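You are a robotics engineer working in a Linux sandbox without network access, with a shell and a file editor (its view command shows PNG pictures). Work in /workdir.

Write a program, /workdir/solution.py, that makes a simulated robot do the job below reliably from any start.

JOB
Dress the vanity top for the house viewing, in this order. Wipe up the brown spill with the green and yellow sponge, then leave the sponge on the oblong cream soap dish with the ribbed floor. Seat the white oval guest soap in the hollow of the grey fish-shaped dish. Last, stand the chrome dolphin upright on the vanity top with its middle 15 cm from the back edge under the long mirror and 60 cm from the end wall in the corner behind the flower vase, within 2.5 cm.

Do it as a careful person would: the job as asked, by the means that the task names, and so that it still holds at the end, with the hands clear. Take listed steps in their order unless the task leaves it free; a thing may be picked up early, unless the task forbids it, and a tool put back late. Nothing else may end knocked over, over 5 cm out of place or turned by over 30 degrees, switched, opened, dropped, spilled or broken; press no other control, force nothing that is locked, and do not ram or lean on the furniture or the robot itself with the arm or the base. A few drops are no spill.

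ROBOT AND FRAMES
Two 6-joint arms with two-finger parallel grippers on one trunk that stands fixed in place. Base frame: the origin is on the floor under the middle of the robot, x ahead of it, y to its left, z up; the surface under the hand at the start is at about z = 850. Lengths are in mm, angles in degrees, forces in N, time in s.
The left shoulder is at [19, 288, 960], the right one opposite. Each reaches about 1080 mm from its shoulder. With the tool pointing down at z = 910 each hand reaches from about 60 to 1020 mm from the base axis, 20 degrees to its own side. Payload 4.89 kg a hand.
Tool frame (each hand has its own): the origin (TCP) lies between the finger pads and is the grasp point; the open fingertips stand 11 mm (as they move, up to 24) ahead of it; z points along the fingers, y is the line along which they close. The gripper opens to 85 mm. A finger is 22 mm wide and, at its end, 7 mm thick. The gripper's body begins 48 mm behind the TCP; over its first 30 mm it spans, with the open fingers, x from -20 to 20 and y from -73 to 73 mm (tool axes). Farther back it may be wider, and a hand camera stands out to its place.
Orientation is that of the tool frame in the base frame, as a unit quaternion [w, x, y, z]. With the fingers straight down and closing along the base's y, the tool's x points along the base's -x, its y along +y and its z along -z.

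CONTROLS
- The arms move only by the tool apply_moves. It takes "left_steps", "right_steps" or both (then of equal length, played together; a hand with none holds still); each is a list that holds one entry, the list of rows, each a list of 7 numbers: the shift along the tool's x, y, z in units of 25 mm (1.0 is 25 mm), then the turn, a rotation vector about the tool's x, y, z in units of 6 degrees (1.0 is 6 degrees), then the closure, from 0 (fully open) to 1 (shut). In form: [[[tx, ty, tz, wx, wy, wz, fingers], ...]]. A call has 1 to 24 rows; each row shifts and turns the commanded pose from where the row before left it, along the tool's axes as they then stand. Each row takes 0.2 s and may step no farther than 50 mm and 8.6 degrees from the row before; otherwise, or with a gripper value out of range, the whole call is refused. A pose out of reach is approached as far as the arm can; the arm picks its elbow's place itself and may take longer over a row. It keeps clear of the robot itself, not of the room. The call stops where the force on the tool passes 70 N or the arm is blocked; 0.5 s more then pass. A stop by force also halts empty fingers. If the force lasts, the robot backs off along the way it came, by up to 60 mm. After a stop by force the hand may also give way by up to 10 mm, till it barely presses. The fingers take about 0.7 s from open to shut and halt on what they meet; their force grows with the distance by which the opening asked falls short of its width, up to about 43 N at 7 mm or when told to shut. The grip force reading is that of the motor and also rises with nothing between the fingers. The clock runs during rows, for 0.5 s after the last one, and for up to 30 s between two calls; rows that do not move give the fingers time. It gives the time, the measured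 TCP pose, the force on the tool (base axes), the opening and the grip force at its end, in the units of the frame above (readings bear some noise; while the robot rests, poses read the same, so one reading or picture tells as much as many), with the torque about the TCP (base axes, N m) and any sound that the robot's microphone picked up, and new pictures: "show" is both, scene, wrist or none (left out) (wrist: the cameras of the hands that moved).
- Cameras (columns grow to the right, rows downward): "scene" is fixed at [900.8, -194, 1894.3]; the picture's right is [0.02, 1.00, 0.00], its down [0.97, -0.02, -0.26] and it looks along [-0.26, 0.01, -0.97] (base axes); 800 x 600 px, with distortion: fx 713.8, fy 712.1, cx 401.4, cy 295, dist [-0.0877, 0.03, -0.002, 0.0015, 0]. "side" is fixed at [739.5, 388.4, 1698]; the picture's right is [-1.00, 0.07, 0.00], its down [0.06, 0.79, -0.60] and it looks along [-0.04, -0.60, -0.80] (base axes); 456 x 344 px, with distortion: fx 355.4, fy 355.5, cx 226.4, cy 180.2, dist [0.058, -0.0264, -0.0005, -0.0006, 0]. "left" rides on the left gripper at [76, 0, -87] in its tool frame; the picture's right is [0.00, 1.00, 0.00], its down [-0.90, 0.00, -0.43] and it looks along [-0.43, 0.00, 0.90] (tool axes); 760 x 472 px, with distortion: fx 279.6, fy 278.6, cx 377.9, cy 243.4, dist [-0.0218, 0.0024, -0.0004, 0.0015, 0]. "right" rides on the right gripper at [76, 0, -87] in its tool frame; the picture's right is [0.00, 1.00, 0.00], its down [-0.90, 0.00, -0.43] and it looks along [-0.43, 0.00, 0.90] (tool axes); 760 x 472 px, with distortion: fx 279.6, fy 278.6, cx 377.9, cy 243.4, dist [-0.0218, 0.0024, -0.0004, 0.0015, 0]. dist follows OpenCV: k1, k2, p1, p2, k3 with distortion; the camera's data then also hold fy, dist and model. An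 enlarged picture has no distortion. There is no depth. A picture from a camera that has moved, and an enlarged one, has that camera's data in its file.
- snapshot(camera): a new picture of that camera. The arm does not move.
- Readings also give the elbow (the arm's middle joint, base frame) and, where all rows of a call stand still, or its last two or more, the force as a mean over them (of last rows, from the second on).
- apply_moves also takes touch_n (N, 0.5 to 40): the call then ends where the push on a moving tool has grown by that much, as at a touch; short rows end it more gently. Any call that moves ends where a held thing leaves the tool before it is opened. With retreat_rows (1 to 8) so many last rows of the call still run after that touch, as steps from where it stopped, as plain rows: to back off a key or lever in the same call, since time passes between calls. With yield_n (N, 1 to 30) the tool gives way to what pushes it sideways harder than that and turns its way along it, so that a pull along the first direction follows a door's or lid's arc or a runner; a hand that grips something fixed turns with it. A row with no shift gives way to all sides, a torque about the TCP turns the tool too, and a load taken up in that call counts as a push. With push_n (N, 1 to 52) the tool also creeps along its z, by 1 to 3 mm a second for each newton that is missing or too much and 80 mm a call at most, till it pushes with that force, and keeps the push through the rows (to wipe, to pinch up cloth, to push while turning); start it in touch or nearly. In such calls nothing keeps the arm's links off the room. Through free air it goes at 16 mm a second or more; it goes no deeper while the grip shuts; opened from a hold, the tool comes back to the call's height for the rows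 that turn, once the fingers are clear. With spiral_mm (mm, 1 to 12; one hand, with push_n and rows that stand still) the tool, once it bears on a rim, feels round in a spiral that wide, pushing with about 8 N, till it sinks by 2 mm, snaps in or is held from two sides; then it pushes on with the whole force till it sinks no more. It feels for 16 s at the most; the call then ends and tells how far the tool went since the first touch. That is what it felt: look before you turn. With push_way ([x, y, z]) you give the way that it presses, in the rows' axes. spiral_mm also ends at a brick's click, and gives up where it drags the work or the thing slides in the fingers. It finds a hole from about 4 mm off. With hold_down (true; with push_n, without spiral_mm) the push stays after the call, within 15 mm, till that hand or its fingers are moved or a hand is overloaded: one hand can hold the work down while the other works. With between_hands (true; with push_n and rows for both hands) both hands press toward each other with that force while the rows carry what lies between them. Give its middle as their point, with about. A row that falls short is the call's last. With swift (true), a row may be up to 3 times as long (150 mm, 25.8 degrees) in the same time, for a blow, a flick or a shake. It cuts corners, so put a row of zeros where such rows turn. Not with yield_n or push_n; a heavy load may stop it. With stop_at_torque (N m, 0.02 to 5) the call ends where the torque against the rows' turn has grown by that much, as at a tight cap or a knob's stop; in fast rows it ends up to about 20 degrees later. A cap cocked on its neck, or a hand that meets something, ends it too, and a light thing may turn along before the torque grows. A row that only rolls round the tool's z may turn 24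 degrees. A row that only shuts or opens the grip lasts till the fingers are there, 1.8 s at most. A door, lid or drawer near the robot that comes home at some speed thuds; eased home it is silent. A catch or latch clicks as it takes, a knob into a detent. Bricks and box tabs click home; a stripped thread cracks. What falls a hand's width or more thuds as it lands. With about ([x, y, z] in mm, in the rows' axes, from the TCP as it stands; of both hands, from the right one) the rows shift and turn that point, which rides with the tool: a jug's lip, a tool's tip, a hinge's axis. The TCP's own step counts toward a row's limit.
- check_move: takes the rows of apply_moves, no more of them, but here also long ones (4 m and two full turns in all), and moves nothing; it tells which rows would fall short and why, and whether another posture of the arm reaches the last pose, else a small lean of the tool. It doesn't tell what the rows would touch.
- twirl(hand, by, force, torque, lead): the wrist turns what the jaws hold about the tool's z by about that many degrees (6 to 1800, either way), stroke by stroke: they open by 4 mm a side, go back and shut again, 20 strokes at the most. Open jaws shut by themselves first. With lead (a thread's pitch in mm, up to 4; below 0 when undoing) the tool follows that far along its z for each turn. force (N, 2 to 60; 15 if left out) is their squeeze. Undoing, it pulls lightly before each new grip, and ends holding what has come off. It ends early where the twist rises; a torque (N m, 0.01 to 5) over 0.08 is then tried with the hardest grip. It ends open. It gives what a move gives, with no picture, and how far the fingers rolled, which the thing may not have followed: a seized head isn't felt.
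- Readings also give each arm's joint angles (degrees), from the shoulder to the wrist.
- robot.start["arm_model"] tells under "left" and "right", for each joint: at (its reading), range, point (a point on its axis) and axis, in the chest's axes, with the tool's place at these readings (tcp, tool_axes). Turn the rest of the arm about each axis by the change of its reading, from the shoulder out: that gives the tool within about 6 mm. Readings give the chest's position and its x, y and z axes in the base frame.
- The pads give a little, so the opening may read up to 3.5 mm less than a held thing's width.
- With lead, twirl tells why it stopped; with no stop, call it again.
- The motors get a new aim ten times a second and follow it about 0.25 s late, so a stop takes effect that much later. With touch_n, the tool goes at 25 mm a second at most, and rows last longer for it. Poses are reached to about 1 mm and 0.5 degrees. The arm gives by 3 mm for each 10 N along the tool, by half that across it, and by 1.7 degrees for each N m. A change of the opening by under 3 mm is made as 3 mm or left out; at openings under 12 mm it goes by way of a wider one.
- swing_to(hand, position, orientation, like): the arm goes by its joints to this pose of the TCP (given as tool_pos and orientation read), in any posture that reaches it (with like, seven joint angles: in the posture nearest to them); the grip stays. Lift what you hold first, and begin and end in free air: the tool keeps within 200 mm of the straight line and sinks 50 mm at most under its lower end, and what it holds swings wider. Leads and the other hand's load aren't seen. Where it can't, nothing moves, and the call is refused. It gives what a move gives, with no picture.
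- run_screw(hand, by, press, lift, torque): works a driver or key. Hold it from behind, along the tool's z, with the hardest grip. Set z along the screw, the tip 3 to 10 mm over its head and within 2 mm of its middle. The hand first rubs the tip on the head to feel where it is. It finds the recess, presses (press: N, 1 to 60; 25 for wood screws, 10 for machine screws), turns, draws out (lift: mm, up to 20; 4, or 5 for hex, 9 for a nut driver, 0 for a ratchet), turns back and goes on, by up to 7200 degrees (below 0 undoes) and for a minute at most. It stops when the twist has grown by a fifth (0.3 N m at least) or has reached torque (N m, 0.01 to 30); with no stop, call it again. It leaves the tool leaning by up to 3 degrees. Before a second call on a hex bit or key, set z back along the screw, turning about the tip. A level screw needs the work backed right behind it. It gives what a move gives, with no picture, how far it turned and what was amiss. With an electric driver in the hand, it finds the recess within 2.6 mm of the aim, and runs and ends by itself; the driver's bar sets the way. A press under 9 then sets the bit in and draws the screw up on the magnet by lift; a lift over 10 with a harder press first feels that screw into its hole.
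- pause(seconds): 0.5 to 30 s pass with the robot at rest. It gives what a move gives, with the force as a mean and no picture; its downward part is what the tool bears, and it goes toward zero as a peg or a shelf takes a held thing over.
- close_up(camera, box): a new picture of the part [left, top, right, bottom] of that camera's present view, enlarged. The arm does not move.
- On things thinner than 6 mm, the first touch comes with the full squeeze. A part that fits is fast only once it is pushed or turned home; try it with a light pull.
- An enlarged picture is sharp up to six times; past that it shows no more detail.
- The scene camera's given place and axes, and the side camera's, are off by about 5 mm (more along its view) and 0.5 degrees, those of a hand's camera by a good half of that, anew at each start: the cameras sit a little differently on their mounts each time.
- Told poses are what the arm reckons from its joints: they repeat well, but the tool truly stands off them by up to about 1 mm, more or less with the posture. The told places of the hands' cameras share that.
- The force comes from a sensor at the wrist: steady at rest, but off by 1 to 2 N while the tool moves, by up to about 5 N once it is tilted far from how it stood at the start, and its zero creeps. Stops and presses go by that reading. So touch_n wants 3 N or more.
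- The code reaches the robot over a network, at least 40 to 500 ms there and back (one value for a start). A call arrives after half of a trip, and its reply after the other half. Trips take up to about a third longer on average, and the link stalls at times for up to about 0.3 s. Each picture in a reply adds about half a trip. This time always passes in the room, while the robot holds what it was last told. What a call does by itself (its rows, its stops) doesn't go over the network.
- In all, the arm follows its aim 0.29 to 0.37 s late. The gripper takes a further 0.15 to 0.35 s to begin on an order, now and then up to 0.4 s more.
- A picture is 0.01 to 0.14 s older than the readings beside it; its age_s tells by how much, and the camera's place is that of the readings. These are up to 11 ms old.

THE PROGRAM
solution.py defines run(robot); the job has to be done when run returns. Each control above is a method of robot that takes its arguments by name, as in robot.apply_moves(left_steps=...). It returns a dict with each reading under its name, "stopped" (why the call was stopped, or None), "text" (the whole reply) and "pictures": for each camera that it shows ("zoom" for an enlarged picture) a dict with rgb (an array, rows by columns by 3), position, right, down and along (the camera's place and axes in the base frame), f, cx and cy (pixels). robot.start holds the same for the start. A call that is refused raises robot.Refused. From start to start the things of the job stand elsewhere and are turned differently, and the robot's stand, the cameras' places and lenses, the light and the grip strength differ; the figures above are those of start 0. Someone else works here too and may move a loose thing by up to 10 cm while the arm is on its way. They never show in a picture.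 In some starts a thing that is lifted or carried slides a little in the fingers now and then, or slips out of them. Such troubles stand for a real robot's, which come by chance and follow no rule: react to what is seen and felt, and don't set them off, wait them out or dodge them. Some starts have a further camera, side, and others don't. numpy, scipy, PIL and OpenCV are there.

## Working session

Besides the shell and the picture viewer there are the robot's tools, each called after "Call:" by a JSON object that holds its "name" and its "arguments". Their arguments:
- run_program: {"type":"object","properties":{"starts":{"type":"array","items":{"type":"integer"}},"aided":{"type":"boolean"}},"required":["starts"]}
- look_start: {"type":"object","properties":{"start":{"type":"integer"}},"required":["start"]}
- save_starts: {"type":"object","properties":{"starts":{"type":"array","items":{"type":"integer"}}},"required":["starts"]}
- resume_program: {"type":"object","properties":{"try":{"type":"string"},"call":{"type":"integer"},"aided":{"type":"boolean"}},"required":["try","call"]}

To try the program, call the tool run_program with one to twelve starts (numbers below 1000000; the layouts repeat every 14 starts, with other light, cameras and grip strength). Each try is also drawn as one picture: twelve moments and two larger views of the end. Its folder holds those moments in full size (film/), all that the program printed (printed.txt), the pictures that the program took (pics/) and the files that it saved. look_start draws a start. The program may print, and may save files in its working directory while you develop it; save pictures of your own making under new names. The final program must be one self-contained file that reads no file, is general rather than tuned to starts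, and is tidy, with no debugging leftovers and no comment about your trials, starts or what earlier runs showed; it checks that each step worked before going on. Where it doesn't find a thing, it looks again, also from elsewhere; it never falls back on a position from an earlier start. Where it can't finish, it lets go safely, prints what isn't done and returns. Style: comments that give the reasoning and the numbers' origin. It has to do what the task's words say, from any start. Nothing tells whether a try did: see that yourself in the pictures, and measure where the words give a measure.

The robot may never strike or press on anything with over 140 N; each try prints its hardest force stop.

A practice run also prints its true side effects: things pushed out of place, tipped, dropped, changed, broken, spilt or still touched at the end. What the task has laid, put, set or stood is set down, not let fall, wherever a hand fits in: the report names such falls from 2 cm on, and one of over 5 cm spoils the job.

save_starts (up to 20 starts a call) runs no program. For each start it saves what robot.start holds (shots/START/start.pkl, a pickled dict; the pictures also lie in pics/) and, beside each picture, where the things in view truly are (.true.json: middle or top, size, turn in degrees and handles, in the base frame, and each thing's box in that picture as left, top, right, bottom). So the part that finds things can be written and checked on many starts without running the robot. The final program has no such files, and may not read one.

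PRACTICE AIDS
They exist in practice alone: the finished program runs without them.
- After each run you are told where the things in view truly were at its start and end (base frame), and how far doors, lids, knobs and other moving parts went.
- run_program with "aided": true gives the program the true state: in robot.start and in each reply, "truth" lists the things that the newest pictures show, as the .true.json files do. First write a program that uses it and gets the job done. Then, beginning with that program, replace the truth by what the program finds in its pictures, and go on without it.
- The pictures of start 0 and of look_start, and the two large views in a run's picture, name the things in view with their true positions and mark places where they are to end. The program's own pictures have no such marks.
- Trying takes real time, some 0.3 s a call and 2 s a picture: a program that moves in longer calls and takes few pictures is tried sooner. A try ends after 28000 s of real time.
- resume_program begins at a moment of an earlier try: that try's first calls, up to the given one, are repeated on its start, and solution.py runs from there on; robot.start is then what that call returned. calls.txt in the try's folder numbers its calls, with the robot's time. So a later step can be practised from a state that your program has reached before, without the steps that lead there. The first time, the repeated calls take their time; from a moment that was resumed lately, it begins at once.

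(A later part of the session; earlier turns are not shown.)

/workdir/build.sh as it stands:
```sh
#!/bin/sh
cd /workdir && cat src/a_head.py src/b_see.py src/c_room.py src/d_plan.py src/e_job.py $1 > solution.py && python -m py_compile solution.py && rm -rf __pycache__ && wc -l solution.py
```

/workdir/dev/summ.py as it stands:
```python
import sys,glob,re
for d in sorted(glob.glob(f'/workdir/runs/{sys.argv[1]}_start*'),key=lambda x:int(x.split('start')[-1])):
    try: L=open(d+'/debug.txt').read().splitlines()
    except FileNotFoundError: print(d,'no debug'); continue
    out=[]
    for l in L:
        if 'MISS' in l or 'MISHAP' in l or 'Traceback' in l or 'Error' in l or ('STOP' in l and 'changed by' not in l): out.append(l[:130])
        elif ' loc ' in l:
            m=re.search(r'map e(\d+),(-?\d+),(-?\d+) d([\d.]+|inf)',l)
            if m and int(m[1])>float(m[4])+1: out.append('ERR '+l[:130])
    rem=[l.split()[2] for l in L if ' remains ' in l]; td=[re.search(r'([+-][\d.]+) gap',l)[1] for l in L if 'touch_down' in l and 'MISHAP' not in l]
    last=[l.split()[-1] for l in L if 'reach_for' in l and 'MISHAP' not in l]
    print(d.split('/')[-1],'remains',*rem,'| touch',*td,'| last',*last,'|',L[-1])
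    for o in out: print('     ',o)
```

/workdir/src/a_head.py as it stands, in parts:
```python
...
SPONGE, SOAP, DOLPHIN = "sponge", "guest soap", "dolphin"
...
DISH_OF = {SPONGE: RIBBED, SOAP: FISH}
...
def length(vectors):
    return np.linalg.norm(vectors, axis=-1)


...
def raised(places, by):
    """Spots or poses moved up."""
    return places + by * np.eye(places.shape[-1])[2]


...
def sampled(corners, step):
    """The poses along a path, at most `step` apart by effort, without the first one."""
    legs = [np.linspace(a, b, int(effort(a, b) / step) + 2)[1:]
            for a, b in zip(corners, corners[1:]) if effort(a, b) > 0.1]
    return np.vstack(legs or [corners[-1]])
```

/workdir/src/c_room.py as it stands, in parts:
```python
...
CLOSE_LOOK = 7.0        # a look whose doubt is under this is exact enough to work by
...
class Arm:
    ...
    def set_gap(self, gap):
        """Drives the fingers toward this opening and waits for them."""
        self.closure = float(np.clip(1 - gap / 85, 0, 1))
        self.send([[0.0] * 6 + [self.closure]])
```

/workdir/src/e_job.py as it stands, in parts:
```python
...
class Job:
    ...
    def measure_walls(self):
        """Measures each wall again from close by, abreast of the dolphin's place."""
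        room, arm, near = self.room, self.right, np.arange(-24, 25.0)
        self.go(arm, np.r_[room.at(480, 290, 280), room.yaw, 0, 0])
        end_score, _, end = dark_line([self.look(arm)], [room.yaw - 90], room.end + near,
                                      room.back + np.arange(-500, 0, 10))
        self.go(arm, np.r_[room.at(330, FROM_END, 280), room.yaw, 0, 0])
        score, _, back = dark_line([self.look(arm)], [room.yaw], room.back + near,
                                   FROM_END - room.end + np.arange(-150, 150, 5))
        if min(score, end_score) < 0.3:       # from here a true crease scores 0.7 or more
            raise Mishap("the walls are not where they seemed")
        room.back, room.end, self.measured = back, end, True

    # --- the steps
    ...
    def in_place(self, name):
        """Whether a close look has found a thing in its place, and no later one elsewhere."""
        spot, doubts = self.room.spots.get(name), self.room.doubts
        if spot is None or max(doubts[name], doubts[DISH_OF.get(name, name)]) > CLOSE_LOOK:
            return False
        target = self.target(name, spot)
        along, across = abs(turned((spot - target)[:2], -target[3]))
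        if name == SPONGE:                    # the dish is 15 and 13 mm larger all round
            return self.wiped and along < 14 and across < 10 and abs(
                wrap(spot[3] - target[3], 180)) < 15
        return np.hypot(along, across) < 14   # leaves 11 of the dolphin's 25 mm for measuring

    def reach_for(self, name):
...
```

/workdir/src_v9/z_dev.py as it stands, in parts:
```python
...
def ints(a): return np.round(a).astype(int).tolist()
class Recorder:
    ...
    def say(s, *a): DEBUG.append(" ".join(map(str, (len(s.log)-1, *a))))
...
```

Call:
{"name": "run_program", "arguments": {"starts": [46,47,48,49,50,51,52,53,54,55,56,57], "aided": false}}

```text
start 46: the program ran to its end; ended at 202 s after 75 calls; force stops 0; side effects: none; picture: runs/010_start46/film.png
truly, at the start (base frame, mm): sponge middle [749.0, 134.0, 866.0]; soap dish middle [947.0, 15.0, 862.0], turned -128.0 degrees; guest soap middle [730.0, -213.0, 867.0], turned 91.0 degrees; spa dish top [900.0, -150.0, 854.0], turned -17.0 degrees; chrome dolphin middle [816.0, -352.0, 918.0], turned 180.0 degrees; vanity top top [830.0, -200.0, 850.0], turned 180.0 degrees
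truly, at the end (base frame, mm): sponge middle [947.0, 15.0, 880.0]; soap dish middle [947.0, 15.0, 862.0], turned -128.0 degrees; guest soap middle [894.0, -153.0, 871.0], turned 170.0 degrees; spa dish top [899.0, -152.0, 854.0], turned -17.0 degrees; chrome dolphin middle [927.0, -452.0, 918.0], turned 180.0 degrees; vanity top top [830.0, -200.0, 850.0], turned 180.0 degrees
truly, parts that move: window basin hot tap turns from 0 (shut) to 90 (open) degrees: 0 at the start, 0 to 0 on the way, 0 at the end; left power point switch turns from -10 (shut) to 10 (open) degrees: -10 at the start, -10 to -10 on the way, -10 at the end; vanity top drawer slides from 0 (shut) to 293 (open) mm: 0 at the start, 0 to 0 on the way, 0 at the end; side basin cold tap turns from 0 (shut) to 90 (open) degrees: 0 at the start, 0 to 0 on the way, 0 at the end
The spill is wiped up, and sponge, soap and dolphin are in their places.

start 47: the program ran to its end; ended at 167 s after 74 calls; force stops 0; side effects: none; picture: runs/010_start47/film.png
truly, at the start (base frame, mm): sponge middle [716.0, 49.0, 866.0]; soap dish middle [936.0, 6.0, 862.0], turned 10.0 degrees; guest soap middle [668.0, -249.0, 867.0], turned -77.0 degrees; spa dish top [942.0, -185.0, 854.0], turned 117.0 degrees; chrome dolphin middle [818.0, -436.0, 918.0], turned 180.0 degrees; vanity top top [830.0, -200.0, 850.0], turned 180.0 degrees
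truly, at the end (base frame, mm): sponge middle [936.0, 5.0, 880.0]; soap dish middle [936.0, 6.0, 862.0], turned 10.0 degrees; guest soap middle [937.0, -185.0, 871.0], turned 119.0 degrees; spa dish top [939.0, -186.0, 854.0], turned 117.0 degrees; chrome dolphin middle [925.0, -450.0, 918.0], turned -180.0 degrees; vanity top top [830.0, -200.0, 850.0], turned 180.0 degrees
truly, parts that move: window basin hot tap turns from 0 (shut) to 90 (open) degrees: 0 at the start, 0 to 0 on the way, 0 at the end; left power point switch turns from -10 (shut) to 10 (open) degrees: -10 at the start, -10 to -10 on the way, -10 at the end; right power point switch turns from -10 (shut) to 10 (open) degrees: -10 at the start, -10 to -10 on the way, -10 at the end; vanity top drawer slides from 0 (shut) to 293 (open) mm: 0 at the start, 0 to 0 on the way, 0 at the end; side basin cold tap turns from 0 (shut) to 90 (open) degrees: 0 at the start, 0 to 0 on the way, 0 at the end
The spill is wiped up, and sponge, soap and dolphin are in their places.

start 48: the program ran to its end; ended at 196 s after 85 calls; force stops 0; side effects: none; picture: runs/010_start48/film.png
truly, at the start (base frame, mm): sponge middle [669.0, 26.0, 866.0]; soap dish middle [889.0, 47.0, 862.0], turned -131.0 degrees; guest soap middle [572.0, -532.0, 867.0], turned -105.0 degrees; spa dish top [799.0, -310.0, 854.0], turned 124.0 degrees; chrome dolphin middle [779.0, -563.0, 918.0], turned 180.0 degrees; vanity top top [730.0, -250.0, 850.0], turned 180.0 degrees; fish soap dish middle [793.0, -301.0, 865.0], turned 124.0 degrees
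truly, at the end (base frame, mm): sponge middle [889.0, 46.0, 879.0]; soap dish middle [889.0, 47.0, 862.0], turned -131.0 degrees; guest soap middle [798.0, -308.0, 871.0], turned -60.0 degrees; spa dish top [799.0, -311.0, 854.0], turned 124.0 degrees; chrome dolphin middle [812.0, -497.0, 918.0], turned 179.0 degrees; vanity top top [730.0, -250.0, 850.0], turned 180.0 degrees
truly, parts that move: window basin hot tap turns from 0 (shut) to 90 (open) degrees: 0 at the start, 0 to 0 on the way, 0 at the end; vanity top drawer slides from 0 (shut) to 293 (open) mm: 0 at the start, 0 to 0 on the way, 0 at the end; side basin cold tap turns from 0 (shut) to 90 (open) degrees: 0 at the start, 0 to 0 on the way, 0 at the end
Looking again, because the dolphin slipped out of the fingers.
The spill is wiped up, and sponge, soap and dolphin are in their places.

start 49: the program ran to its end; ended at 167 s after 73 calls; force stops 0; side effects: none; picture: runs/010_start49/film.png
truly, at the start (base frame, mm): sponge middle [830.0, 63.0, 866.0]; soap dish middle [966.0, 7.0, 862.0], turned 94.0 degrees; guest soap middle [673.0, -363.0, 867.0], turned -15.0 degrees; spa dish top [985.0, -277.0, 854.0], turned 40.0 degrees; chrome dolphin middle [823.0, -502.0, 918.0], turned 180.0 degrees; vanity top top [830.0, -250.0, 850.0], turned 180.0 degrees
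truly, at the end (base frame, mm): sponge middle [963.0, 6.0, 880.0]; soap dish middle [962.0, 7.0, 862.0], turned 94.0 degrees; guest soap middle [989.0, -278.0, 871.0], turned 39.0 degrees; spa dish top [985.0, -278.0, 854.0], turned 40.0 degrees; chrome dolphin middle [926.0, -495.0, 918.0], turned 177.0 degrees; vanity top top [830.0, -250.0, 850.0], turned 180.0 degrees
truly, parts that move: window basin hot tap turns from 0 (shut) to 90 (open) degrees: 0 at the start, 0 to 0 on the way, 0 at the end; left power point switch turns from -10 (shut) to 10 (open) degrees: -10 at the start, -10 to -10 on the way, -10 at the end; right power point switch turns from -10 (shut) to 10 (open) degrees: -10 at the start, -10 to -10 on the way, -10 at the end; side basin cold tap turns from 0 (shut) to 90 (open) degrees: 0 at the start, 0 to 0 on the way, 0 at the end; vanity top drawer slides from 0 (shut) to 293 (open) mm: 0 at the start, 0 to 0 on the way, 0 at the end
The spill is wiped up, and sponge, soap and dolphin are in their places.

start 50: the program ran to its end; ended at 165 s after 73 calls; force stops 0; side effects: none; picture: runs/010_start50/film.png
truly, at the start (base frame, mm): sponge middle [890.0, -87.0, 866.0]; soap dish middle [778.0, 67.0, 862.0], turned 179.0 degrees; guest soap middle [682.0, -422.0, 867.0], turned 101.0 degrees; spa dish top [839.0, -264.0, 854.0], turned -90.0 degrees; chrome dolphin middle [773.0, -520.0, 918.0], turned -180.0 degrees; vanity top top [830.0, -200.0, 850.0], turned -180.0 degrees; fish soap dish middle [839.0, -275.0, 865.0], turned -90.0 degrees
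truly, at the end (base frame, mm): sponge middle [778.0, 67.0, 879.0]; soap dish middle [778.0, 67.0, 862.0], turned 179.0 degrees; guest soap middle [836.0, -264.0, 871.0], turned 90.0 degrees; spa dish top [837.0, -264.0, 854.0], turned -91.0 degrees; chrome dolphin middle [928.0, -448.0, 918.0], turned -180.0 degrees; vanity top top [830.0, -200.0, 850.0], turned -180.0 degrees
truly, parts that move: window basin hot tap turns from 0 (shut) to 90 (open) degrees: 0 at the start, 0 to 0 on the way, 0 at the end; left power point switch turns from -10 (shut) to 10 (open) degrees: -10 at the start, -10 to -10 on the way, -10 at the end; vanity top drawer slides from 0 (shut) to 293 (open) mm: 0 at the start, 0 to 0 on the way, 0 at the end; side basin cold tap turns from 0 (shut) to 90 (open) degrees: 0 at the start, 0 to 0 on the way, 0 at the end
The spill is wiped up, and sponge, soap and dolphin are in their places.

start 51: the program ran to its end; ended at 201 s after 79 calls; force stops 0; side effects: none; picture: runs/010_start51/film.png
truly, at the start (base frame, mm): sponge middle [693.0, 25.0, 866.0]; soap dish middle [891.0, 139.0, 862.0], turned 81.0 degrees; guest soap middle [793.0, -271.0, 867.0], turned -67.0 degrees; spa dish top [944.0, -123.0, 854.0], turned 8.0 degrees; chrome dolphin middle [771.0, -515.0, 918.0], turned -180.0 degrees; vanity top top [830.0, -200.0, 850.0], turned -180.0 degrees
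truly, at the end (base frame, mm): sponge middle [891.0, 139.0, 880.0]; soap dish middle [891.0, 139.0, 862.0], turned 81.0 degrees; guest soap middle [944.0, -125.0, 871.0], turned -158.0 degrees; spa dish top [944.0, -124.0, 854.0], turned 8.0 degrees; chrome dolphin middle [928.0, -450.0, 918.0], turned 180.0 degrees; vanity top top [830.0, -200.0, 850.0], turned -180.0 degrees
truly, parts that move: window basin hot tap turns from 0 (shut) to 90 (open) degrees: 0 at the start, 0 to 0 on the way, 0 at the end; left power point switch turns from -10 (shut) to 10 (open) degrees: -10 at the start, -10 to -10 on the way, -10 at the end; vanity top drawer slides from 0 (shut) to 293 (open) mm: 0 at the start, 0 to 0 on the way, 0 at the end; side basin cold tap turns from 0 (shut) to 90 (open) degrees: 0 at the start, 0 to 0 on the way, 0 at the end
The spill is wiped up, and sponge, soap and dolphin are in their places.

start 52: the program ran to its end; ended at 172 s after 74 calls; force stops 0; side effects: none; picture: runs/010_start52/film.png
truly, at the start (base frame, mm): sponge middle [700.0, 0.0, 866.0]; soap dish middle [876.0, 112.0, 862.0], turned -130.0 degrees; guest soap middle [773.0, -467.0, 867.0], turned -107.0 degrees; spa dish top [872.0, -128.0, 854.0], turned -113.0 degrees; chrome dolphin middle [787.0, -368.0, 918.0], turned -180.0 degrees; vanity top top [780.0, -200.0, 850.0], turned -180.0 degrees
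truly, at the end (base frame, mm): sponge middle [876.0, 111.0, 880.0]; soap dish middle [876.0, 112.0, 862.0], turned -130.0 degrees; guest soap middle [869.0, -124.0, 871.0], turned -115.0 degrees; spa dish top [870.0, -127.0, 854.0], turned -112.0 degrees; chrome dolphin middle [881.0, -449.0, 918.0], turned -180.0 degrees; vanity top top [780.0, -200.0, 850.0], turned -180.0 degrees
truly, parts that move: left power point switch turns from -10 (shut) to 10 (open) degrees: -10 at the start, -10 to -10 on the way, -10 at the end; right power point switch turns from -10 (shut) to 10 (open) degrees: -10 at the start, -10 to -10 on the way, -10 at the end; vanity top drawer slides from 0 (shut) to 293 (open) mm: 0 at the start, 0 to 0 on the way, 0 at the end; side basin cold tap turns from 0 (shut) to 90 (open) degrees: 0 at the start, 0 to 0 on the way, 0 at the end
The spill is wiped up, and sponge, soap and dolphin are in their places.

start 53: the program ran to its end; ended at 165 s after 73 calls; force stops 0; side effects: none; picture: runs/010_start53/film.png
truly, at the start (base frame, mm): sponge middle [637.0, 58.0, 866.0]; soap dish middle [831.0, 97.0, 862.0], turned 98.0 degrees; guest soap middle [785.0, -187.0, 867.0], turned 33.0 degrees; spa dish top [908.0, -190.0, 854.0], turned 90.0 degrees; chrome dolphin middle [710.0, -488.0, 918.0], turned -180.0 degrees; vanity top top [730.0, -200.0, 850.0], turned -180.0 degrees
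truly, at the end (base frame, mm): sponge middle [831.0, 97.0, 880.0]; soap dish middle [831.0, 97.0, 862.0], turned 98.0 degrees; guest soap middle [907.0, -190.0, 871.0], turned 82.0 degrees; spa dish top [908.0, -190.0, 854.0], turned 90.0 degrees; chrome dolphin middle [826.0, -445.0, 918.0], turned -180.0 degrees; vanity top top [730.0, -200.0, 850.0], turned -180.0 degrees
truly, parts that move: window basin hot tap turns from 0 (shut) to 90 (open) degrees: 0 at the start, 0 to 0 on the way, 0 at the end; left power point switch turns from -10 (shut) to 10 (open) degrees: -10 at the start, -10 to -10 on the way, -10 at the end; right power point switch turns from -10 (shut) to 10 (open) degrees: -10 at the start, -10 to -10 on the way, -10 at the end; vanity top drawer slides from 0 (shut) to 293 (open) mm: 0 at the start, 0 to 0 on the way, 0 at the end; side basin cold tap turns from 0 (shut) to 90 (open) degrees: 0 at the start, 0 to 0 on the way, 0 at the end
The spill is wiped up, and sponge, soap and dolphin are in their places.

start 54: the program ran to its end; ended at 178 s after 75 calls; force stops 0; side effects: none; picture: runs/010_start54/film.png
truly, at the start (base frame, mm): sponge middle [641.0, 73.0, 866.0]; soap dish middle [909.0, 115.0, 862.0], turned -160.0 degrees; guest soap middle [789.0, -460.0, 867.0], turned -44.0 degrees; spa dish top [899.0, -183.0, 854.0], turned -125.0 degrees; chrome dolphin middle [807.0, -377.0, 918.0], turned -180.0 degrees; vanity top top [780.0, -200.0, 850.0], turned -180.0 degrees
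truly, at the end (base frame, mm): sponge middle [909.0, 115.0, 880.0]; soap dish middle [909.0, 115.0, 862.0], turned -160.0 degrees; guest soap middle [899.0, -182.0, 871.0], turned -122.0 degrees; spa dish top [899.0, -183.0, 854.0], turned -125.0 degrees; chrome dolphin middle [877.0, -451.0, 918.0], turned -180.0 degrees; vanity top top [780.0, -200.0, 850.0], turned -180.0 degrees
truly, parts that move: window basin hot tap turns from 0 (shut) to 90 (open) degrees: 0 at the start, 0 to 0 on the way, 0 at the end; vanity top drawer slides from 0 (shut) to 293 (open) mm: 0 at the start, 0 to 0 on the way, 0 at the end; side basin cold tap turns from 0 (shut) to 90 (open) degrees: 0 at the start, 0 to 0 on the way, 0 at the end
The spill is wiped up, and sponge, soap and dolphin are in their places.

start 55: the program ran to its end; ended at 171 s after 74 calls; force stops 0; side effects: none; picture: runs/010_start55/film.png
truly, at the start (base frame, mm): sponge middle [576.0, 92.0, 866.0]; soap dish middle [868.0, -59.0, 862.0], turned 77.0 degrees; guest soap middle [849.0, -438.0, 867.0], turned -157.0 degrees; spa dish top [822.0, -272.0, 854.0], turned 90.0 degrees; chrome dolphin middle [681.0, -395.0, 918.0], turned -180.0 degrees; vanity top top [730.0, -200.0, 850.0], turned -180.0 degrees; fish soap dish middle [822.0, -261.0, 865.0], turned 90.0 degrees
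truly, at the end (base frame, mm): sponge middle [868.0, -58.0, 880.0]; soap dish middle [868.0, -59.0, 862.0], turned 77.0 degrees; guest soap middle [819.0, -271.0, 871.0], turned -91.0 degrees; spa dish top [820.0, -272.0, 854.0], turned 90.0 degrees; chrome dolphin middle [828.0, -448.0, 918.0], turned 180.0 degrees; vanity top top [730.0, -200.0, 850.0], turned -180.0 degrees
truly, parts that move: window basin hot tap turns from 0 (shut) to 90 (open) degrees: 0 at the start, 0 to 0 on the way, 0 at the end; vanity top drawer slides from 0 (shut) to 293 (open) mm: 0 at the start, 0 to 0 on the way, 0 at the end; side basin cold tap turns from 0 (shut) to 90 (open) degrees: 0 at the start, 0 to 0 on the way, 0 at the end
The spill is wiped up, and sponge, soap and dolphin are in their places.

start 56: the program ran to its end; ended at 156 s after 73 calls; force stops 0; side effects: none; picture: runs/010_start56/film.png
truly, at the start (base frame, mm): sponge middle [675.0, 30.0, 866.0]; soap dish middle [858.0, 34.0, 862.0], turned -28.0 degrees; guest soap middle [777.0, -244.0, 867.0], turned 88.0 degrees; spa dish top [901.0, -243.0, 854.0], turned 117.0 degrees; chrome dolphin middle [723.0, -455.0, 918.0], turned -180.0 degrees; vanity top top [780.0, -200.0, 850.0], turned -180.0 degrees
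truly, at the end (base frame, mm): sponge middle [858.0, 34.0, 880.0]; soap dish middle [858.0, 34.0, 862.0], turned -28.0 degrees; guest soap middle [902.0, -241.0, 871.0], turned 122.0 degrees; spa dish top [902.0, -243.0, 854.0], turned 117.0 degrees; chrome dolphin middle [876.0, -448.0, 918.0], turned 178.0 degrees; vanity top top [780.0, -200.0, 850.0], turned -180.0 degrees
truly, parts that move: window basin hot tap turns from 0 (shut) to 90 (open) degrees: 0 at the start, 0 to 0 on the way, 0 at the end; left power point switch turns from -10 (shut) to 10 (open) degrees: -10 at the start, -10 to -10 on the way, -10 at the end; right power point switch turns from -10 (shut) to 10 (open) degrees: -10 at the start, -10 to -10 on the way, -10 at the end; vanity top drawer slides from 0 (shut) to 293 (open) mm: 0 at the start, 0 to 0 on the way, 0 at the end; side basin cold tap turns from 0 (shut) to 90 (open) degrees: 0 at the start, 0 to 0 on the way, 0 at the end
The spill is wiped up, and sponge, soap and dolphin are in their places.

start 57: the program ran to its end; ended at 182 s after 75 calls; force stops 0; side effects: none; picture: runs/010_start57/film.png
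truly, at the start (base frame, mm): sponge middle [706.0, -10.0, 866.0]; soap dish middle [936.0, 0.0, 862.0], turned 32.0 degrees; guest soap middle [680.0, -546.0, 867.0], turned 56.0 degrees; spa dish top [896.0, -191.0, 854.0], turned 176.0 degrees; chrome dolphin middle [810.0, -450.0, 918.0], turned -180.0 degrees; vanity top top [780.0, -250.0, 850.0], turned -180.0 degrees
truly, at the end (base frame, mm): sponge middle [936.0, 0.0, 880.0]; soap dish middle [936.0, 0.0, 862.0], turned 32.0 degrees; guest soap middle [895.0, -193.0, 871.0], turned -6.0 degrees; spa dish top [896.0, -192.0, 854.0], turned 176.0 degrees; chrome dolphin middle [878.0, -497.0, 918.0], turned -179.0 degrees; vanity top top [780.0, -250.0, 850.0], turned -180.0 degrees
truly, parts that move: window basin hot tap turns from 0 (shut) to 90 (open) degrees: 0 at the start, 0 to 0 on the way, 0 at the end; vanity top drawer slides from 0 (shut) to 293 (open) mm: 0 at the start, 0 to 0 on the way, 0 at the end; side basin cold tap turns from 0 (shut) to 90 (open) degrees: 0 at the start, 0 to 0 on the way, 0 at the end
The spill is wiped up, and sponge, soap and dolphin are in their places.
```

```bash
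cd /workdir && python dev/summ.py 010; echo; sed -n '/reach_for dolphin/,$p' runs/010_start48/debug.txt; grep survey runs/010_start*/debug.txt | cut -c1-90
```

```text
010_start46 remains 0 | touch +5.5 +4.7 +0.6 +2.3 | last 0.91 0.77 0.88 | 75 cpu 39
010_start47 remains 0 | touch +4.9 +2.8 +0.3 +1.7 | last 0.80 0.96 0.84 | 74 cpu 40
010_start48 remains 0 | touch +5.3 +2.2 +0.0 | last 0.90 0.72 0.86 | 85 cpu 53
      73 MISHAP in put the dolphin slipped out of the fingers
010_start49 remains 0 | touch +3.1 +4.6 -0.3 +1.7 | last 0.74 0.87 0.85 | 73 cpu 39
010_start50 remains 0 | touch +5.3 +2.8 -0.4 +2.4 | last 0.85 0.93 0.85 | 73 cpu 36
010_start51 remains 0 | touch +5.8 +3.0 +2.2 +1.7 | last 0.87 0.69 0.80 | 79 cpu 38
010_start52 remains 0 | touch +5.0 +3.2 -0.2 +1.6 | last 0.88 0.81 0.88 | 74 cpu 40
010_start53 remains 0 | touch +4.1 +2.4 +4.1 +1.4 | last 0.88 0.83 0.81 | 73 cpu 39
010_start54 remains 0 | touch +5.5 +4.4 +0.8 +2.3 | last 0.88 0.58 0.89 | 75 cpu 41
010_start55 remains 0 | touch +5.3 +2.9 +0.2 +2.2 | last 0.89 0.78 0.82 | 74 cpu 37
010_start56 remains 0 | touch +7.0 +5.0 +1.4 +1.5 | last 0.85 0.76 0.84 | 73 cpu 38
010_start57 remains 0 | touch +5.7 +3.3 +0.1 +1.7 | last 0.81 0.82 0.87 | 75 cpu 39

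68 reach_for dolphin right yaw 180 pitch 0 pt [0, 0, 112] last 0.86
72 loc scene sponge ok t 0.80 [898, 45, 862, -131] | map [889, 43, 862, -132] d3.8
72 loc scene ribbed dish ok t 0.99 [897, 45, 850, 51] | map [889, 44, 850, 49] d3.9
72 loc scene fish dish ok t 0.87 [807, -309, 850, 123] | map [799, -310, 850, 121] d6.1
72 loc scene guest soap ok t 1.00 [808, -307, 854, 120] | map [798, -307, 854, 126] d6.2
72 pick gap 36.0 force 28.4
73 MISHAP in put the dolphin slipped out of the fingers
84 loc right sponge ok t 0.80 [898, 45, 862, -131] s 0.80 [900, 46, 850, 49] | map [889, 43, 862, -132] d3.8
84 loc right ribbed dish ok t 0.99 [898, 45, 850, 50] s 0.99 [898, 46, 850, 51] | map [889, 44, 850, 49] d3.9
84 loc right fish dish ok t 0.87 [807, -309, 850, 122] s 0.87 [807, -309, 850, 122] | map [799, -310, 850, 121] d6.1
84 loc right guest soap ok t 1.00 [808, -307, 854, 114] s 1.00 [808, -308, 850, 114] t 1.00 [807, -307, 854, 118] | map [798, -307, 854, 126] d6.2
84 loc right dolphin ok t 0.83 [822, -493, 850, -182] s 0.83 [823, -493, 850, 179] | map [822, -493, 850, -182] d23.8
84 loc right ribbed dish ok t 0.77 [886, 44, 850, 49] | map [886, 44, 850, 49] d6.6
84 loc right fish dish ok t 0.78 [792, -312, 850, 117] | map [799, -310, 850, 121] d6.1
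84 loc right sponge ok t 0.74 [887, 44, 862, -131] | map [887, 44, 862, -131] d6.5
84 loc right guest soap ok t 0.99 [793, -309, 854, 115] | map [798, -307, 854, 126] d6.2
84 loc right ribbed dish ok t 0.78 [890, 44, 850, 49] | map [886, 44, 850, 49] d6.6
84 loc right fish dish ok t 0.69 [796, -312, 850, 124] | map [796, -312, 850, 124] d6.1
84 loc right sponge ok t 0.66 [889, 44, 862, -133] | map [887, 44, 862, -131] d6.5
84 loc right guest soap ok t 1.00 [798, -309, 854, 119] | map [798, -309, 854, 119] d6.1
84 loc right dolphin ok t 0.83 [811, -498, 850, -184] | map [811, -498, 850, -184] d6.2
84 survey walls 0.0 974 1098 spill [645, -173]
85 loc scene sponge ok t 0.80 [897, 45, 862, -131] | map [887, 44, 862, -131] d6.5
85 loc scene ribbed dish ok t 0.99 [897, 46, 850, 51] | map [886, 44, 850, 49] d6.6
85 loc scene fish dish ok t 0.86 [807, -309, 850, 122] | map [796, -312, 850, 124] d6.1
85 loc scene guest soap ok t 1.00 [808, -307, 854, 114] | map [798, -309, 854, 119] d6.1
85 loc scene dolphin ok t 0.83 [822, -493, 850, -182] | map [811, -498, 850, -184] d6.2
85 cpu 53
runs/010_start46/debug.txt:13 survey walls 0.0 1075 1051 spill [748, -121]
runs/010_start47/debug.txt:13 survey walls 0.0 1072 1050 spill [746, -123]
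runs/010_start48/debug.txt:13 survey walls 0.0 974 1098 spill [645, -173]
runs/010_start48/debug.txt:84 survey walls 0.0 974 1098 spill [645, -173]
runs/010_start49/debug.txt:13 survey walls 1.0 1067 1111 spill [753, -174]
runs/010_start50/debug.txt:13 survey walls 0.5 1073 1057 spill [751, -124]
runs/010_start51/debug.txt:13 survey walls 0.0 1079 1050 spill [749, -122]
runs/010_start52/debug.txt:13 survey walls 0.5 1026 1056 spill [702, -124]
runs/010_start53/debug.txt:13 survey walls 0.5 973 1052 spill [645, -124]
runs/010_start54/debug.txt:13 survey walls 0.0 1025 1051 spill [696, -122]
runs/010_start55/debug.txt:13 survey walls 0.0 978 1048 spill [647, -119]
runs/010_start56/debug.txt:13 survey walls -0.5 1029 1041 spill [700, -120]
runs/010_start57/debug.txt:13 survey walls 0.0 1026 1095 spill [699, -171]
```

View /workdir/runs/010_start48/film.png

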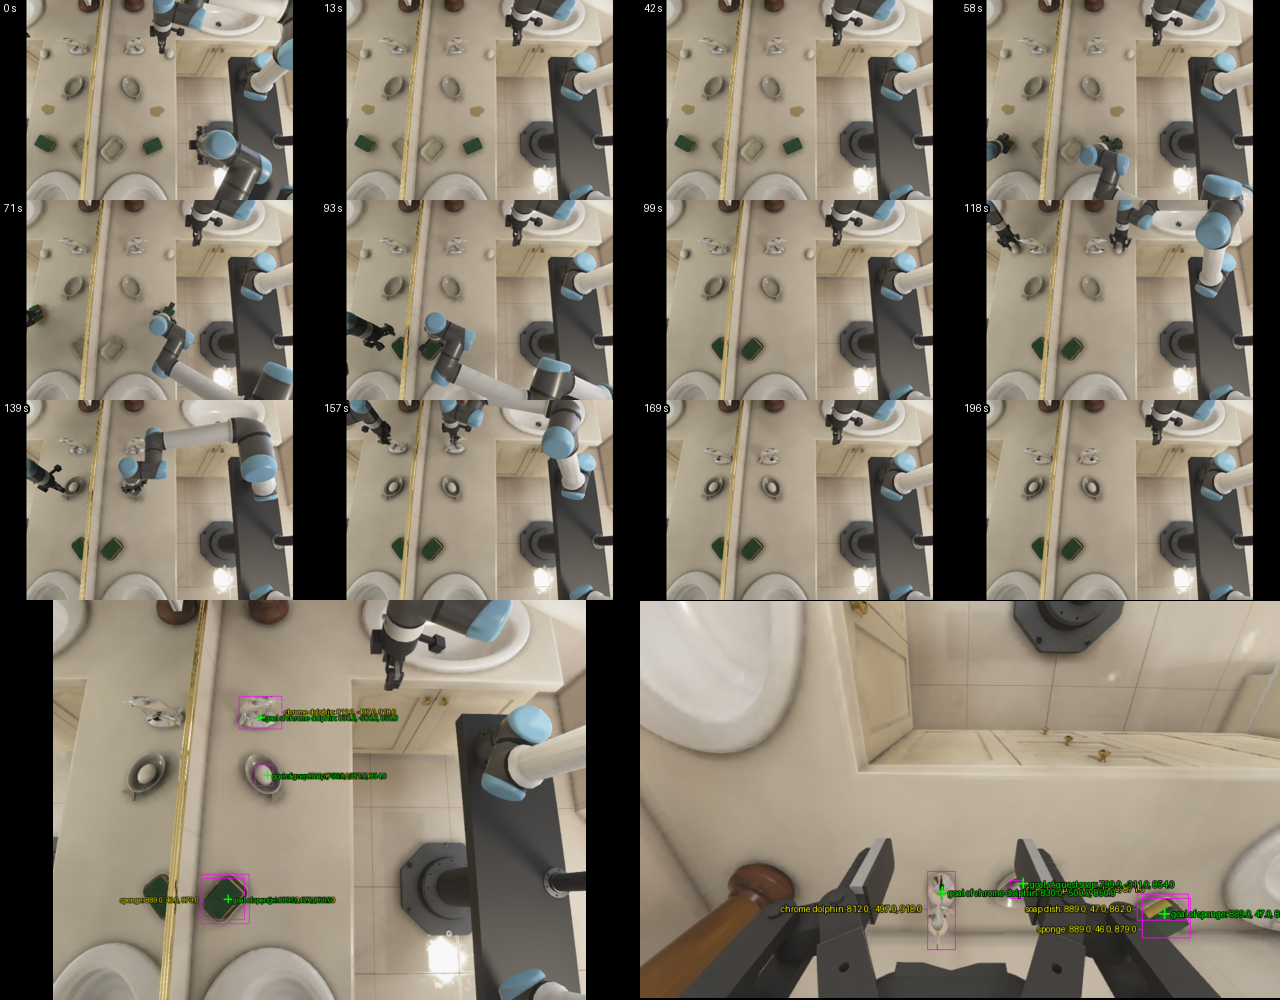

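```bash
cd /workdir && python - <<'EOF'
def sub(path, old, new):
    s = open(path).read()
    assert s.count(old) == 1, (path, old, s.count(old))
    open(path, "w").write(s.replace(old, new))
sub("src/e_job.py", """        room.back, room.end, self.measured = back, end, True
""", """        # The shade lies on the top, so its darkest line is about 3 mm short of the wall.
        room.back, room.end, self.measured = back + 3, end + 3, True
""")
sub("src/e_job.py", """        spot, doubts = self.room.spots.get(name), self.room.doubts
        if spot is None or max(doubts[name], doubts[DISH_OF.get(name, name)]) > CLOSE_LOOK:
            return False
        target = self.target(name, spot)
""", """        room, concerned = self.room, (name, DISH_OF.get(name, name))
        if not all(one in room.spots and room.doubts[one] <= CLOSE_LOOK for one in concerned):
            return False
        spot = room.spots[name]
        target = self.target(name, spot)
""")
sub("src/e_job.py", """        return np.hypot(along, across) < 14   # leaves 11 of the dolphin's 25 mm for measuring
""", """        # The soap still lies on the hollow's floor 14 mm from its middle. Of the dolphin's 25 mm
        # most is kept for the error in measuring it and the walls.
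        return np.hypot(along, across) < (14 if name == SOAP else 9)
""")
EOF
cat > src/z_fault.py <<'EOF'

# ---- development: drop each load once on the way to its place, to exercise the recovery
_put = Job.put
def _faulty_put(job, arm):
    name = arm.grasp.name
    rng = job.__dict__.setdefault("rng", np.random.default_rng(int(abs(job.robot.start["left_tool_pos"][0]) * 10)))
    done = job.__dict__.setdefault("dropped", set())
    if name in done:
        return _put(job, arm)
    done.add(name)
    target = job.target(name, arm.grasp.origin)
    at = rng.uniform(*{SPONGE: (25, 115), SOAP: (30, 100), DOLPHIN: (5, 50)}[name])
    follow = arm.follow
    def faulty(corners, step=32.0, **options):
        poses = sampled([arm.pose, *corners], 3)
        near = [k for k, p in enumerate(poses) if length((arm.grasp.spot(p) - target)[:2]) < at]
        if not near:
            return follow(corners, step, **options)
        del arm.follow
        follow(list(poses[:near[0] + 1][::-4][::-1]), step)
        job.robot.say("INJECT drop", name, "at %.0f" % at, ints(arm.grasp.spot(arm.pose)))
        closure = arm.closure
        arm.set_gap(arm.grasp.width + 12)
        arm.follow([raised(arm.pose, 40)], 12)
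        arm.set_gap(85 * (1 - closure))
        return None
    arm.follow = faulty
    try:
        return _put(job, arm)
    finally:
        arm.__dict__.pop("follow", None)
Job.put = _faulty_put
EOF
./build.sh "src/z_dev.py src/z_fault.py" && python - <<'EOF'
import numpy as np, scipy
from scipy.spatial.transform import Rotation
print(scipy.__version__, Rotation.from_euler("ZXY", np.zeros((0,3))).as_matrix().shape)
EOF
```

```text
1281 solution.py
1.16.1 (0, 3, 3)
```

Call:
{"name": "run_program", "arguments": {"starts": [58,59,60,61,62,63,64,65], "aided": true}}

```text
start 58: the program ran to its end; ended at 467 s after 162 calls; force stops 0; side effects: none; picture: runs/011_start58/film.png
truly, at the start (base frame, mm): sponge middle [586.0, 56.0, 866.0]; soap dish middle [756.0, 96.0, 862.0], turned -19.0 degrees; guest soap middle [831.0, -307.0, 867.0], turned 53.0 degrees; spa dish top [817.0, -95.0, 854.0], turned -49.0 degrees; chrome dolphin middle [624.0, -444.0, 918.0], turned -180.0 degrees; vanity top top [730.0, -200.0, 850.0], turned -180.0 degrees; fish soap dish middle [824.0, -103.0, 865.0], turned -49.0 degrees
truly, at the end (base frame, mm): sponge middle [757.0, 82.0, 880.0]; soap dish middle [757.0, 84.0, 862.0], turned -27.0 degrees; guest soap middle [824.0, -175.0, 867.0], turned 22.0 degrees; spa dish top [817.0, -95.0, 854.0], turned -48.0 degrees; chrome dolphin middle [624.0, -444.0, 918.0], turned -180.0 degrees; vanity top top [730.0, -200.0, 850.0], turned -180.0 degrees
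truly, parts that move: window basin hot tap turns from 0 (shut) to 90 (open) degrees: 0 at the start, 0 to 0 on the way, 0 at the end; vanity top drawer slides from 0 (shut) to 293 (open) mm: 0 at the start, 0 to 0 on the way, 0 at the end; side basin cold tap turns from 0 (shut) to 90 (open) degrees: 0 at the start, 0 to 0 on the way, 0 at the end; right power point switch turns from -10 (shut) to 10 (open) degrees: -10 at the start, -10 to -10 on the way, -10 at the end
Looking again, because the sponge slipped out of the fingers.
Looking again, because the guest soap slipped out of the fingers.
Looking again, because no grip on the guest soap is clear and in reach.
Looking again, because no grip on the guest soap is clear and in reach.
Looking again, because no grip on the guest soap is clear and in reach.
Looking again, because no grip on the guest soap is clear and in reach.
Looking again, because no grip on the guest soap is clear and in reach.
Looking again, because no grip on the guest soap is clear and in reach.
Looking again, because no grip on the guest soap is clear and in reach.
Looking again, because no grip on the guest soap is clear and in reach.
Looking again, because no grip on the guest soap is clear and in reach.
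Looking again, because no grip on the guest soap is clear and in reach.
Not done: placing the guest soap, placing the dolphin

start 59: the program ran to its end; ended at 380 s after 149 calls; force stops 0; side effects: none; picture: runs/011_start59/film.png
truly, at the start (base frame, mm): sponge middle [764.0, -19.0, 866.0]; soap dish middle [906.0, 18.0, 862.0], turned -66.0 degrees; guest soap middle [721.0, -380.0, 867.0], turned -79.0 degrees; spa dish top [897.0, -339.0, 854.0], turned 73.0 degrees; chrome dolphin middle [616.0, -507.0, 918.0], turned -180.0 degrees; vanity top top [730.0, -250.0, 850.0], turned -180.0 degrees
truly, at the end (base frame, mm): sponge middle [905.0, 12.0, 882.0]; soap dish middle [906.0, 18.0, 862.0], turned -66.0 degrees; guest soap middle [901.0, -339.0, 871.0], turned -104.0 degrees; spa dish top [901.0, -340.0, 854.0], turned 77.0 degrees; chrome dolphin middle [826.0, -498.0, 918.0], turned 170.0 degrees; vanity top top [730.0, -250.0, 850.0], turned -180.0 degrees
truly, parts that move: window basin hot tap turns from 0 (shut) to 90 (open) degrees: 0 at the start, 0 to 0 on the way, 0 at the end; left power point switch turns from -10 (shut) to 10 (open) degrees: -10 at the start, -10 to -10 on the way, -10 at the end; vanity top drawer slides from 0 (shut) to 293 (open) mm: 0 at the start, 0 to 0 on the way, 0 at the end; side basin cold tap turns from 0 (shut) to 90 (open) degrees: 0 at the start, 0 to 0 on the way, 0 at the end
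Looking again, because the sponge slipped out of the fingers.
Looking again, because the guest soap slipped out of the fingers.
Looking again, because the dolphin slipped out of the fingers.
The spill is wiped up, and sponge, soap and dolphin are in their places.

start 60: the program ran to its end; ended at 795 s after 297 calls; force stops 0; side effects: none; picture: runs/011_start60/film.png
truly, at the start (base frame, mm): sponge middle [749.0, 134.0, 866.0]; soap dish middle [947.0, 15.0, 862.0], turned -128.0 degrees; guest soap middle [730.0, -213.0, 867.0], turned 91.0 degrees; spa dish top [900.0, -150.0, 854.0], turned -17.0 degrees; chrome dolphin middle [816.0, -352.0, 918.0], turned -180.0 degrees; vanity top top [830.0, -200.0, 850.0], turned -180.0 degrees
truly, at the end (base frame, mm): sponge middle [946.0, 23.0, 882.0]; soap dish middle [948.0, 15.0, 862.0], turned -127.0 degrees; guest soap middle [893.0, -139.0, 876.0], turned 150.0 degrees; spa dish top [912.0, -127.0, 854.0], turned -14.0 degrees; chrome dolphin middle [816.0, -352.0, 918.0], turned -180.0 degrees; vanity top top [830.0, -200.0, 850.0], turned -180.0 degrees
truly, parts that move: window basin hot tap turns from 0 (shut) to 90 (open) degrees: 0 at the start, 0 to 0 on the way, 0 at the end; left power point switch turns from -10 (shut) to 10 (open) degrees: -10 at the start, -10 to -10 on the way, -10 at the end; vanity top drawer slides from 0 (shut) to 293 (open) mm: 0 at the start, 0 to 0 on the way, 0 at the end; side basin cold tap turns from 0 (shut) to 90 (open) degrees: 0 at the start, 0 to 0 on the way, 0 at the end
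Looking again, because the sponge slipped out of the fingers.
Looking again, because the guest soap slipped out of the fingers.
Looking again, because the fingers met something on the way down to the guest soap.
Looking again, because the fingers met something on the way down to the guest soap.
Looking again, because the fingers did not close on the guest soap as planned.
Looking again, because the fingers did not close on the guest soap as planned.
Looking again, because the fish dish is not where it was.
Looking again, because the guest soap slid down in the fingers.
Looking again, because the guest soap slid down in the fingers.
Looking again, because the guest soap slid down in the fingers.
Looking again, because the right hand did not arrive (the arm fell behind its path).
Looking again, because the guest soap slid down in the fingers.
Not done: placing the guest soap, placing the dolphin

start 61: the program ran to its end; ended at 371 s after 156 calls; force stops 0; side effects: none; picture: runs/011_start61/film.png
truly, at the start (base frame, mm): sponge middle [716.0, 49.0, 866.0]; soap dish middle [936.0, 6.0, 862.0], turned 10.0 degrees; guest soap middle [668.0, -249.0, 867.0], turned -77.0 degrees; spa dish top [942.0, -185.0, 854.0], turned 117.0 degrees; chrome dolphin middle [818.0, -436.0, 918.0], turned 180.0 degrees; vanity top top [830.0, -200.0, 850.0], turned 180.0 degrees; fish soap dish middle [937.0, -176.0, 865.0], turned 117.0 degrees
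truly, at the end (base frame, mm): sponge middle [937.0, 3.0, 880.0]; soap dish middle [935.0, 5.0, 862.0], turned 10.0 degrees; guest soap middle [942.0, -185.0, 871.0], turned -63.0 degrees; spa dish top [942.0, -185.0, 854.0], turned 117.0 degrees; chrome dolphin middle [932.0, -450.0, 918.0], turned -177.0 degrees; vanity top top [830.0, -200.0, 850.0], turned 180.0 degrees
truly, parts that move: window basin hot tap turns from 0 (shut) to 90 (open) degrees: 0 at the start, 0 to 0 on the way, 0 at the end; left power point switch turns from -10 (shut) to 10 (open) degrees: -10 at the start, -10 to -10 on the way, -10 at the end; vanity top drawer slides from 0 (shut) to 293 (open) mm: 0 at the start, 0 to 0 on the way, 0 at the end; side basin cold tap turns from 0 (shut) to 90 (open) degrees: 0 at the start, 0 to 0 on the way, 0 at the end
Looking again, because the sponge slipped out of the fingers.
Looking again, because the guest soap slipped out of the fingers.
Looking again, because the dolphin slipped out of the fingers.
The spill is wiped up, and sponge, soap and dolphin are in their places.

start 62: the program ran to its end; ended at 352 s after 135 calls; force stops 0; side effects: none; picture: runs/011_start62/film.png
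truly, at the start (base frame, mm): sponge middle [669.0, 26.0, 866.0]; soap dish middle [889.0, 47.0, 862.0], turned -131.0 degrees; guest soap middle [572.0, -532.0, 867.0], turned -105.0 degrees; spa dish top [799.0, -310.0, 854.0], turned 124.0 degrees; chrome dolphin middle [779.0, -563.0, 918.0], turned 180.0 degrees; vanity top top [730.0, -250.0, 850.0], turned 180.0 degrees; wooden vase middle [815.0, -915.0, 1089.0], turned 180.0 degrees
truly, at the end (base frame, mm): sponge middle [880.0, 49.0, 880.0]; soap dish middle [879.0, 49.0, 862.0], turned -130.0 degrees; guest soap middle [798.0, -311.0, 871.0], turned -61.0 degrees; spa dish top [799.0, -311.0, 854.0], turned 124.0 degrees; chrome dolphin middle [829.0, -506.0, 918.0], turned -169.0 degrees; vanity top top [730.0, -250.0, 850.0], turned 180.0 degrees
truly, parts that move: window basin hot tap turns from 0 (shut) to 90 (open) degrees: 0 at the start, 0 to 0 on the way, 0 at the end; vanity top drawer slides from 0 (shut) to 293 (open) mm: 0 at the start, 0 to 0 on the way, 0 at the end; side basin cold tap turns from 0 (shut) to 90 (open) degrees: 0 at the start, 0 to 0 on the way, 0 at the end
Looking again, because the sponge slipped out of the fingers.
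Looking again, because the guest soap slipped out of the fingers.
Looking again, because the dolphin slipped out of the fingers.
The spill is wiped up, and sponge, soap and dolphin are in their places.

start 63: the program ran to its end; ended at 399 s after 127 calls; force stops 0; side effects: none; picture: runs/011_start63/film.png
truly, at the start (base frame, mm): sponge middle [830.0, 63.0, 866.0]; soap dish middle [966.0, 7.0, 862.0], turned 94.0 degrees; guest soap middle [673.0, -363.0, 867.0], turned -15.0 degrees; spa dish top [985.0, -277.0, 854.0], turned 40.0 degrees; chrome dolphin middle [823.0, -502.0, 918.0], turned -180.0 degrees; vanity top top [830.0, -250.0, 850.0], turned -180.0 degrees
truly, at the end (base frame, mm): sponge middle [951.0, 14.0, 884.0]; soap dish middle [966.0, 7.0, 862.0], turned 94.0 degrees; guest soap middle [673.0, -363.0, 867.0], turned -15.0 degrees; spa dish top [985.0, -277.0, 854.0], turned 40.0 degrees; chrome dolphin middle [823.0, -502.0, 918.0], turned -180.0 degrees; vanity top top [830.0, -250.0, 850.0], turned -180.0 degrees
truly, parts that move: window basin hot tap turns from 0 (shut) to 90 (open) degrees: 0 at the start, 0 to 0 on the way, 0 at the end; left power point switch turns from -10 (shut) to 10 (open) degrees: -10 at the start, -10 to -10 on the way, -10 at the end; right power point switch turns from -10 (shut) to 10 (open) degrees: -10 at the start, -10 to -10 on the way, -10 at the end; side basin cold tap turns from 0 (shut) to 90 (open) degrees: 0 at the start, 0 to 0 on the way, 0 at the end; vanity top drawer slides from 0 (shut) to 293 (open) mm: 0 at the start, 0 to 0 on the way, 0 at the end
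Looking again, because the sponge slipped out of the fingers.
Looking again, because no grip on the sponge is clear and in reach.
Looking again, because no grip on the sponge is clear and in reach.
Looking again, because no grip on the sponge is clear and in reach.
Looking again, because no grip on the sponge is clear and in reach.
Looking again, because no grip on the sponge is clear and in reach.
Looking again, because no grip on the sponge is clear and in reach.
Looking again, because no grip on the sponge is clear and in reach.
Looking again, because no grip on the sponge is clear and in reach.
Looking again, because no grip on the sponge is clear and in reach.
Looking again, because no grip on the sponge is clear and in reach.
Looking again, because no grip on the sponge is clear and in reach.
Not done: placing the sponge, placing the guest soap, placing the dolphin

start 64: the program ran to its end; ended at 319 s after 147 calls; force stops 0; side effects: none; picture: runs/011_start64/film.png
truly, at the start (base frame, mm): sponge middle [890.0, -87.0, 866.0]; soap dish middle [778.0, 67.0, 862.0], turned 179.0 degrees; guest soap middle [682.0, -422.0, 867.0], turned 101.0 degrees; spa dish top [839.0, -264.0, 854.0], turned -90.0 degrees; chrome dolphin middle [773.0, -520.0, 918.0], turned 180.0 degrees; vanity top top [830.0, -200.0, 850.0], turned 180.0 degrees; fish soap dish middle [839.0, -275.0, 865.0], turned -90.0 degrees
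truly, at the end (base frame, mm): sponge middle [779.0, 65.0, 880.0]; soap dish middle [778.0, 67.0, 862.0], turned 179.0 degrees; guest soap middle [839.0, -264.0, 871.0], turned 89.0 degrees; spa dish top [839.0, -264.0, 854.0], turned -90.0 degrees; chrome dolphin middle [934.0, -450.0, 918.0], turned -173.0 degrees; vanity top top [830.0, -200.0, 850.0], turned 180.0 degrees
truly, parts that move: window basin hot tap turns from 0 (shut) to 90 (open) degrees: 0 at the start, 0 to 0 on the way, 0 at the end; left power point switch turns from -10 (shut) to 10 (open) degrees: -10 at the start, -10 to -10 on the way, -10 at the end; vanity top drawer slides from 0 (shut) to 293 (open) mm: 0 at the start, 0 to 0 on the way, 0 at the end; side basin cold tap turns from 0 (shut) to 90 (open) degrees: 0 at the start, 0 to 0 on the way, 0 at the end
Looking again, because the sponge slipped out of the fingers.
Looking again, because the guest soap slipped out of the fingers.
Looking again, because the dolphin slipped out of the fingers.
The spill is wiped up, and sponge, soap and dolphin are in their places.

start 65: the program ran to its end; ended at 358 s after 151 calls; force stops 0; side effects: none; picture: runs/011_start65/film.png
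truly, at the start (base frame, mm): sponge middle [693.0, 25.0, 866.0]; soap dish middle [891.0, 139.0, 862.0], turned 81.0 degrees; guest soap middle [793.0, -271.0, 867.0], turned -67.0 degrees; spa dish top [944.0, -123.0, 854.0], turned 8.0 degrees; chrome dolphin middle [771.0, -515.0, 918.0], turned -180.0 degrees; vanity top top [830.0, -200.0, 850.0], turned -180.0 degrees
truly, at the end (base frame, mm): sponge middle [874.0, 143.0, 881.0]; soap dish middle [870.0, 144.0, 862.0], turned 96.0 degrees; guest soap middle [944.0, -120.0, 871.0], turned 175.0 degrees; spa dish top [943.0, -122.0, 854.0], turned 8.0 degrees; chrome dolphin middle [929.0, -451.0, 918.0], turned 167.0 degrees; vanity top top [830.0, -200.0, 850.0], turned -180.0 degrees
truly, parts that move: window basin hot tap turns from 0 (shut) to 90 (open) degrees: 0 at the start, 0 to 0 on the way, 0 at the end; left power point switch turns from -10 (shut) to 10 (open) degrees: -10 at the start, -10 to -10 on the way, -10 at the end; right power point switch turns from -10 (shut) to 10 (open) degrees: -10 at the start, -10 to -10 on the way, -10 at the end; vanity top drawer slides from 0 (shut) to 293 (open) mm: 0 at the start, 0 to 0 on the way, 0 at the end; side basin cold tap turns from 0 (shut) to 90 (open) degrees: 0 at the start, 0 to 0 on the way, 0 at the end
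Looking again, because the sponge slipped out of the fingers.
Looking again, because the guest soap slipped out of the fingers.
Looking again, because the dolphin slipped out of the fingers.
The spill is wiped up, and sponge, soap and dolphin are in their places.
```

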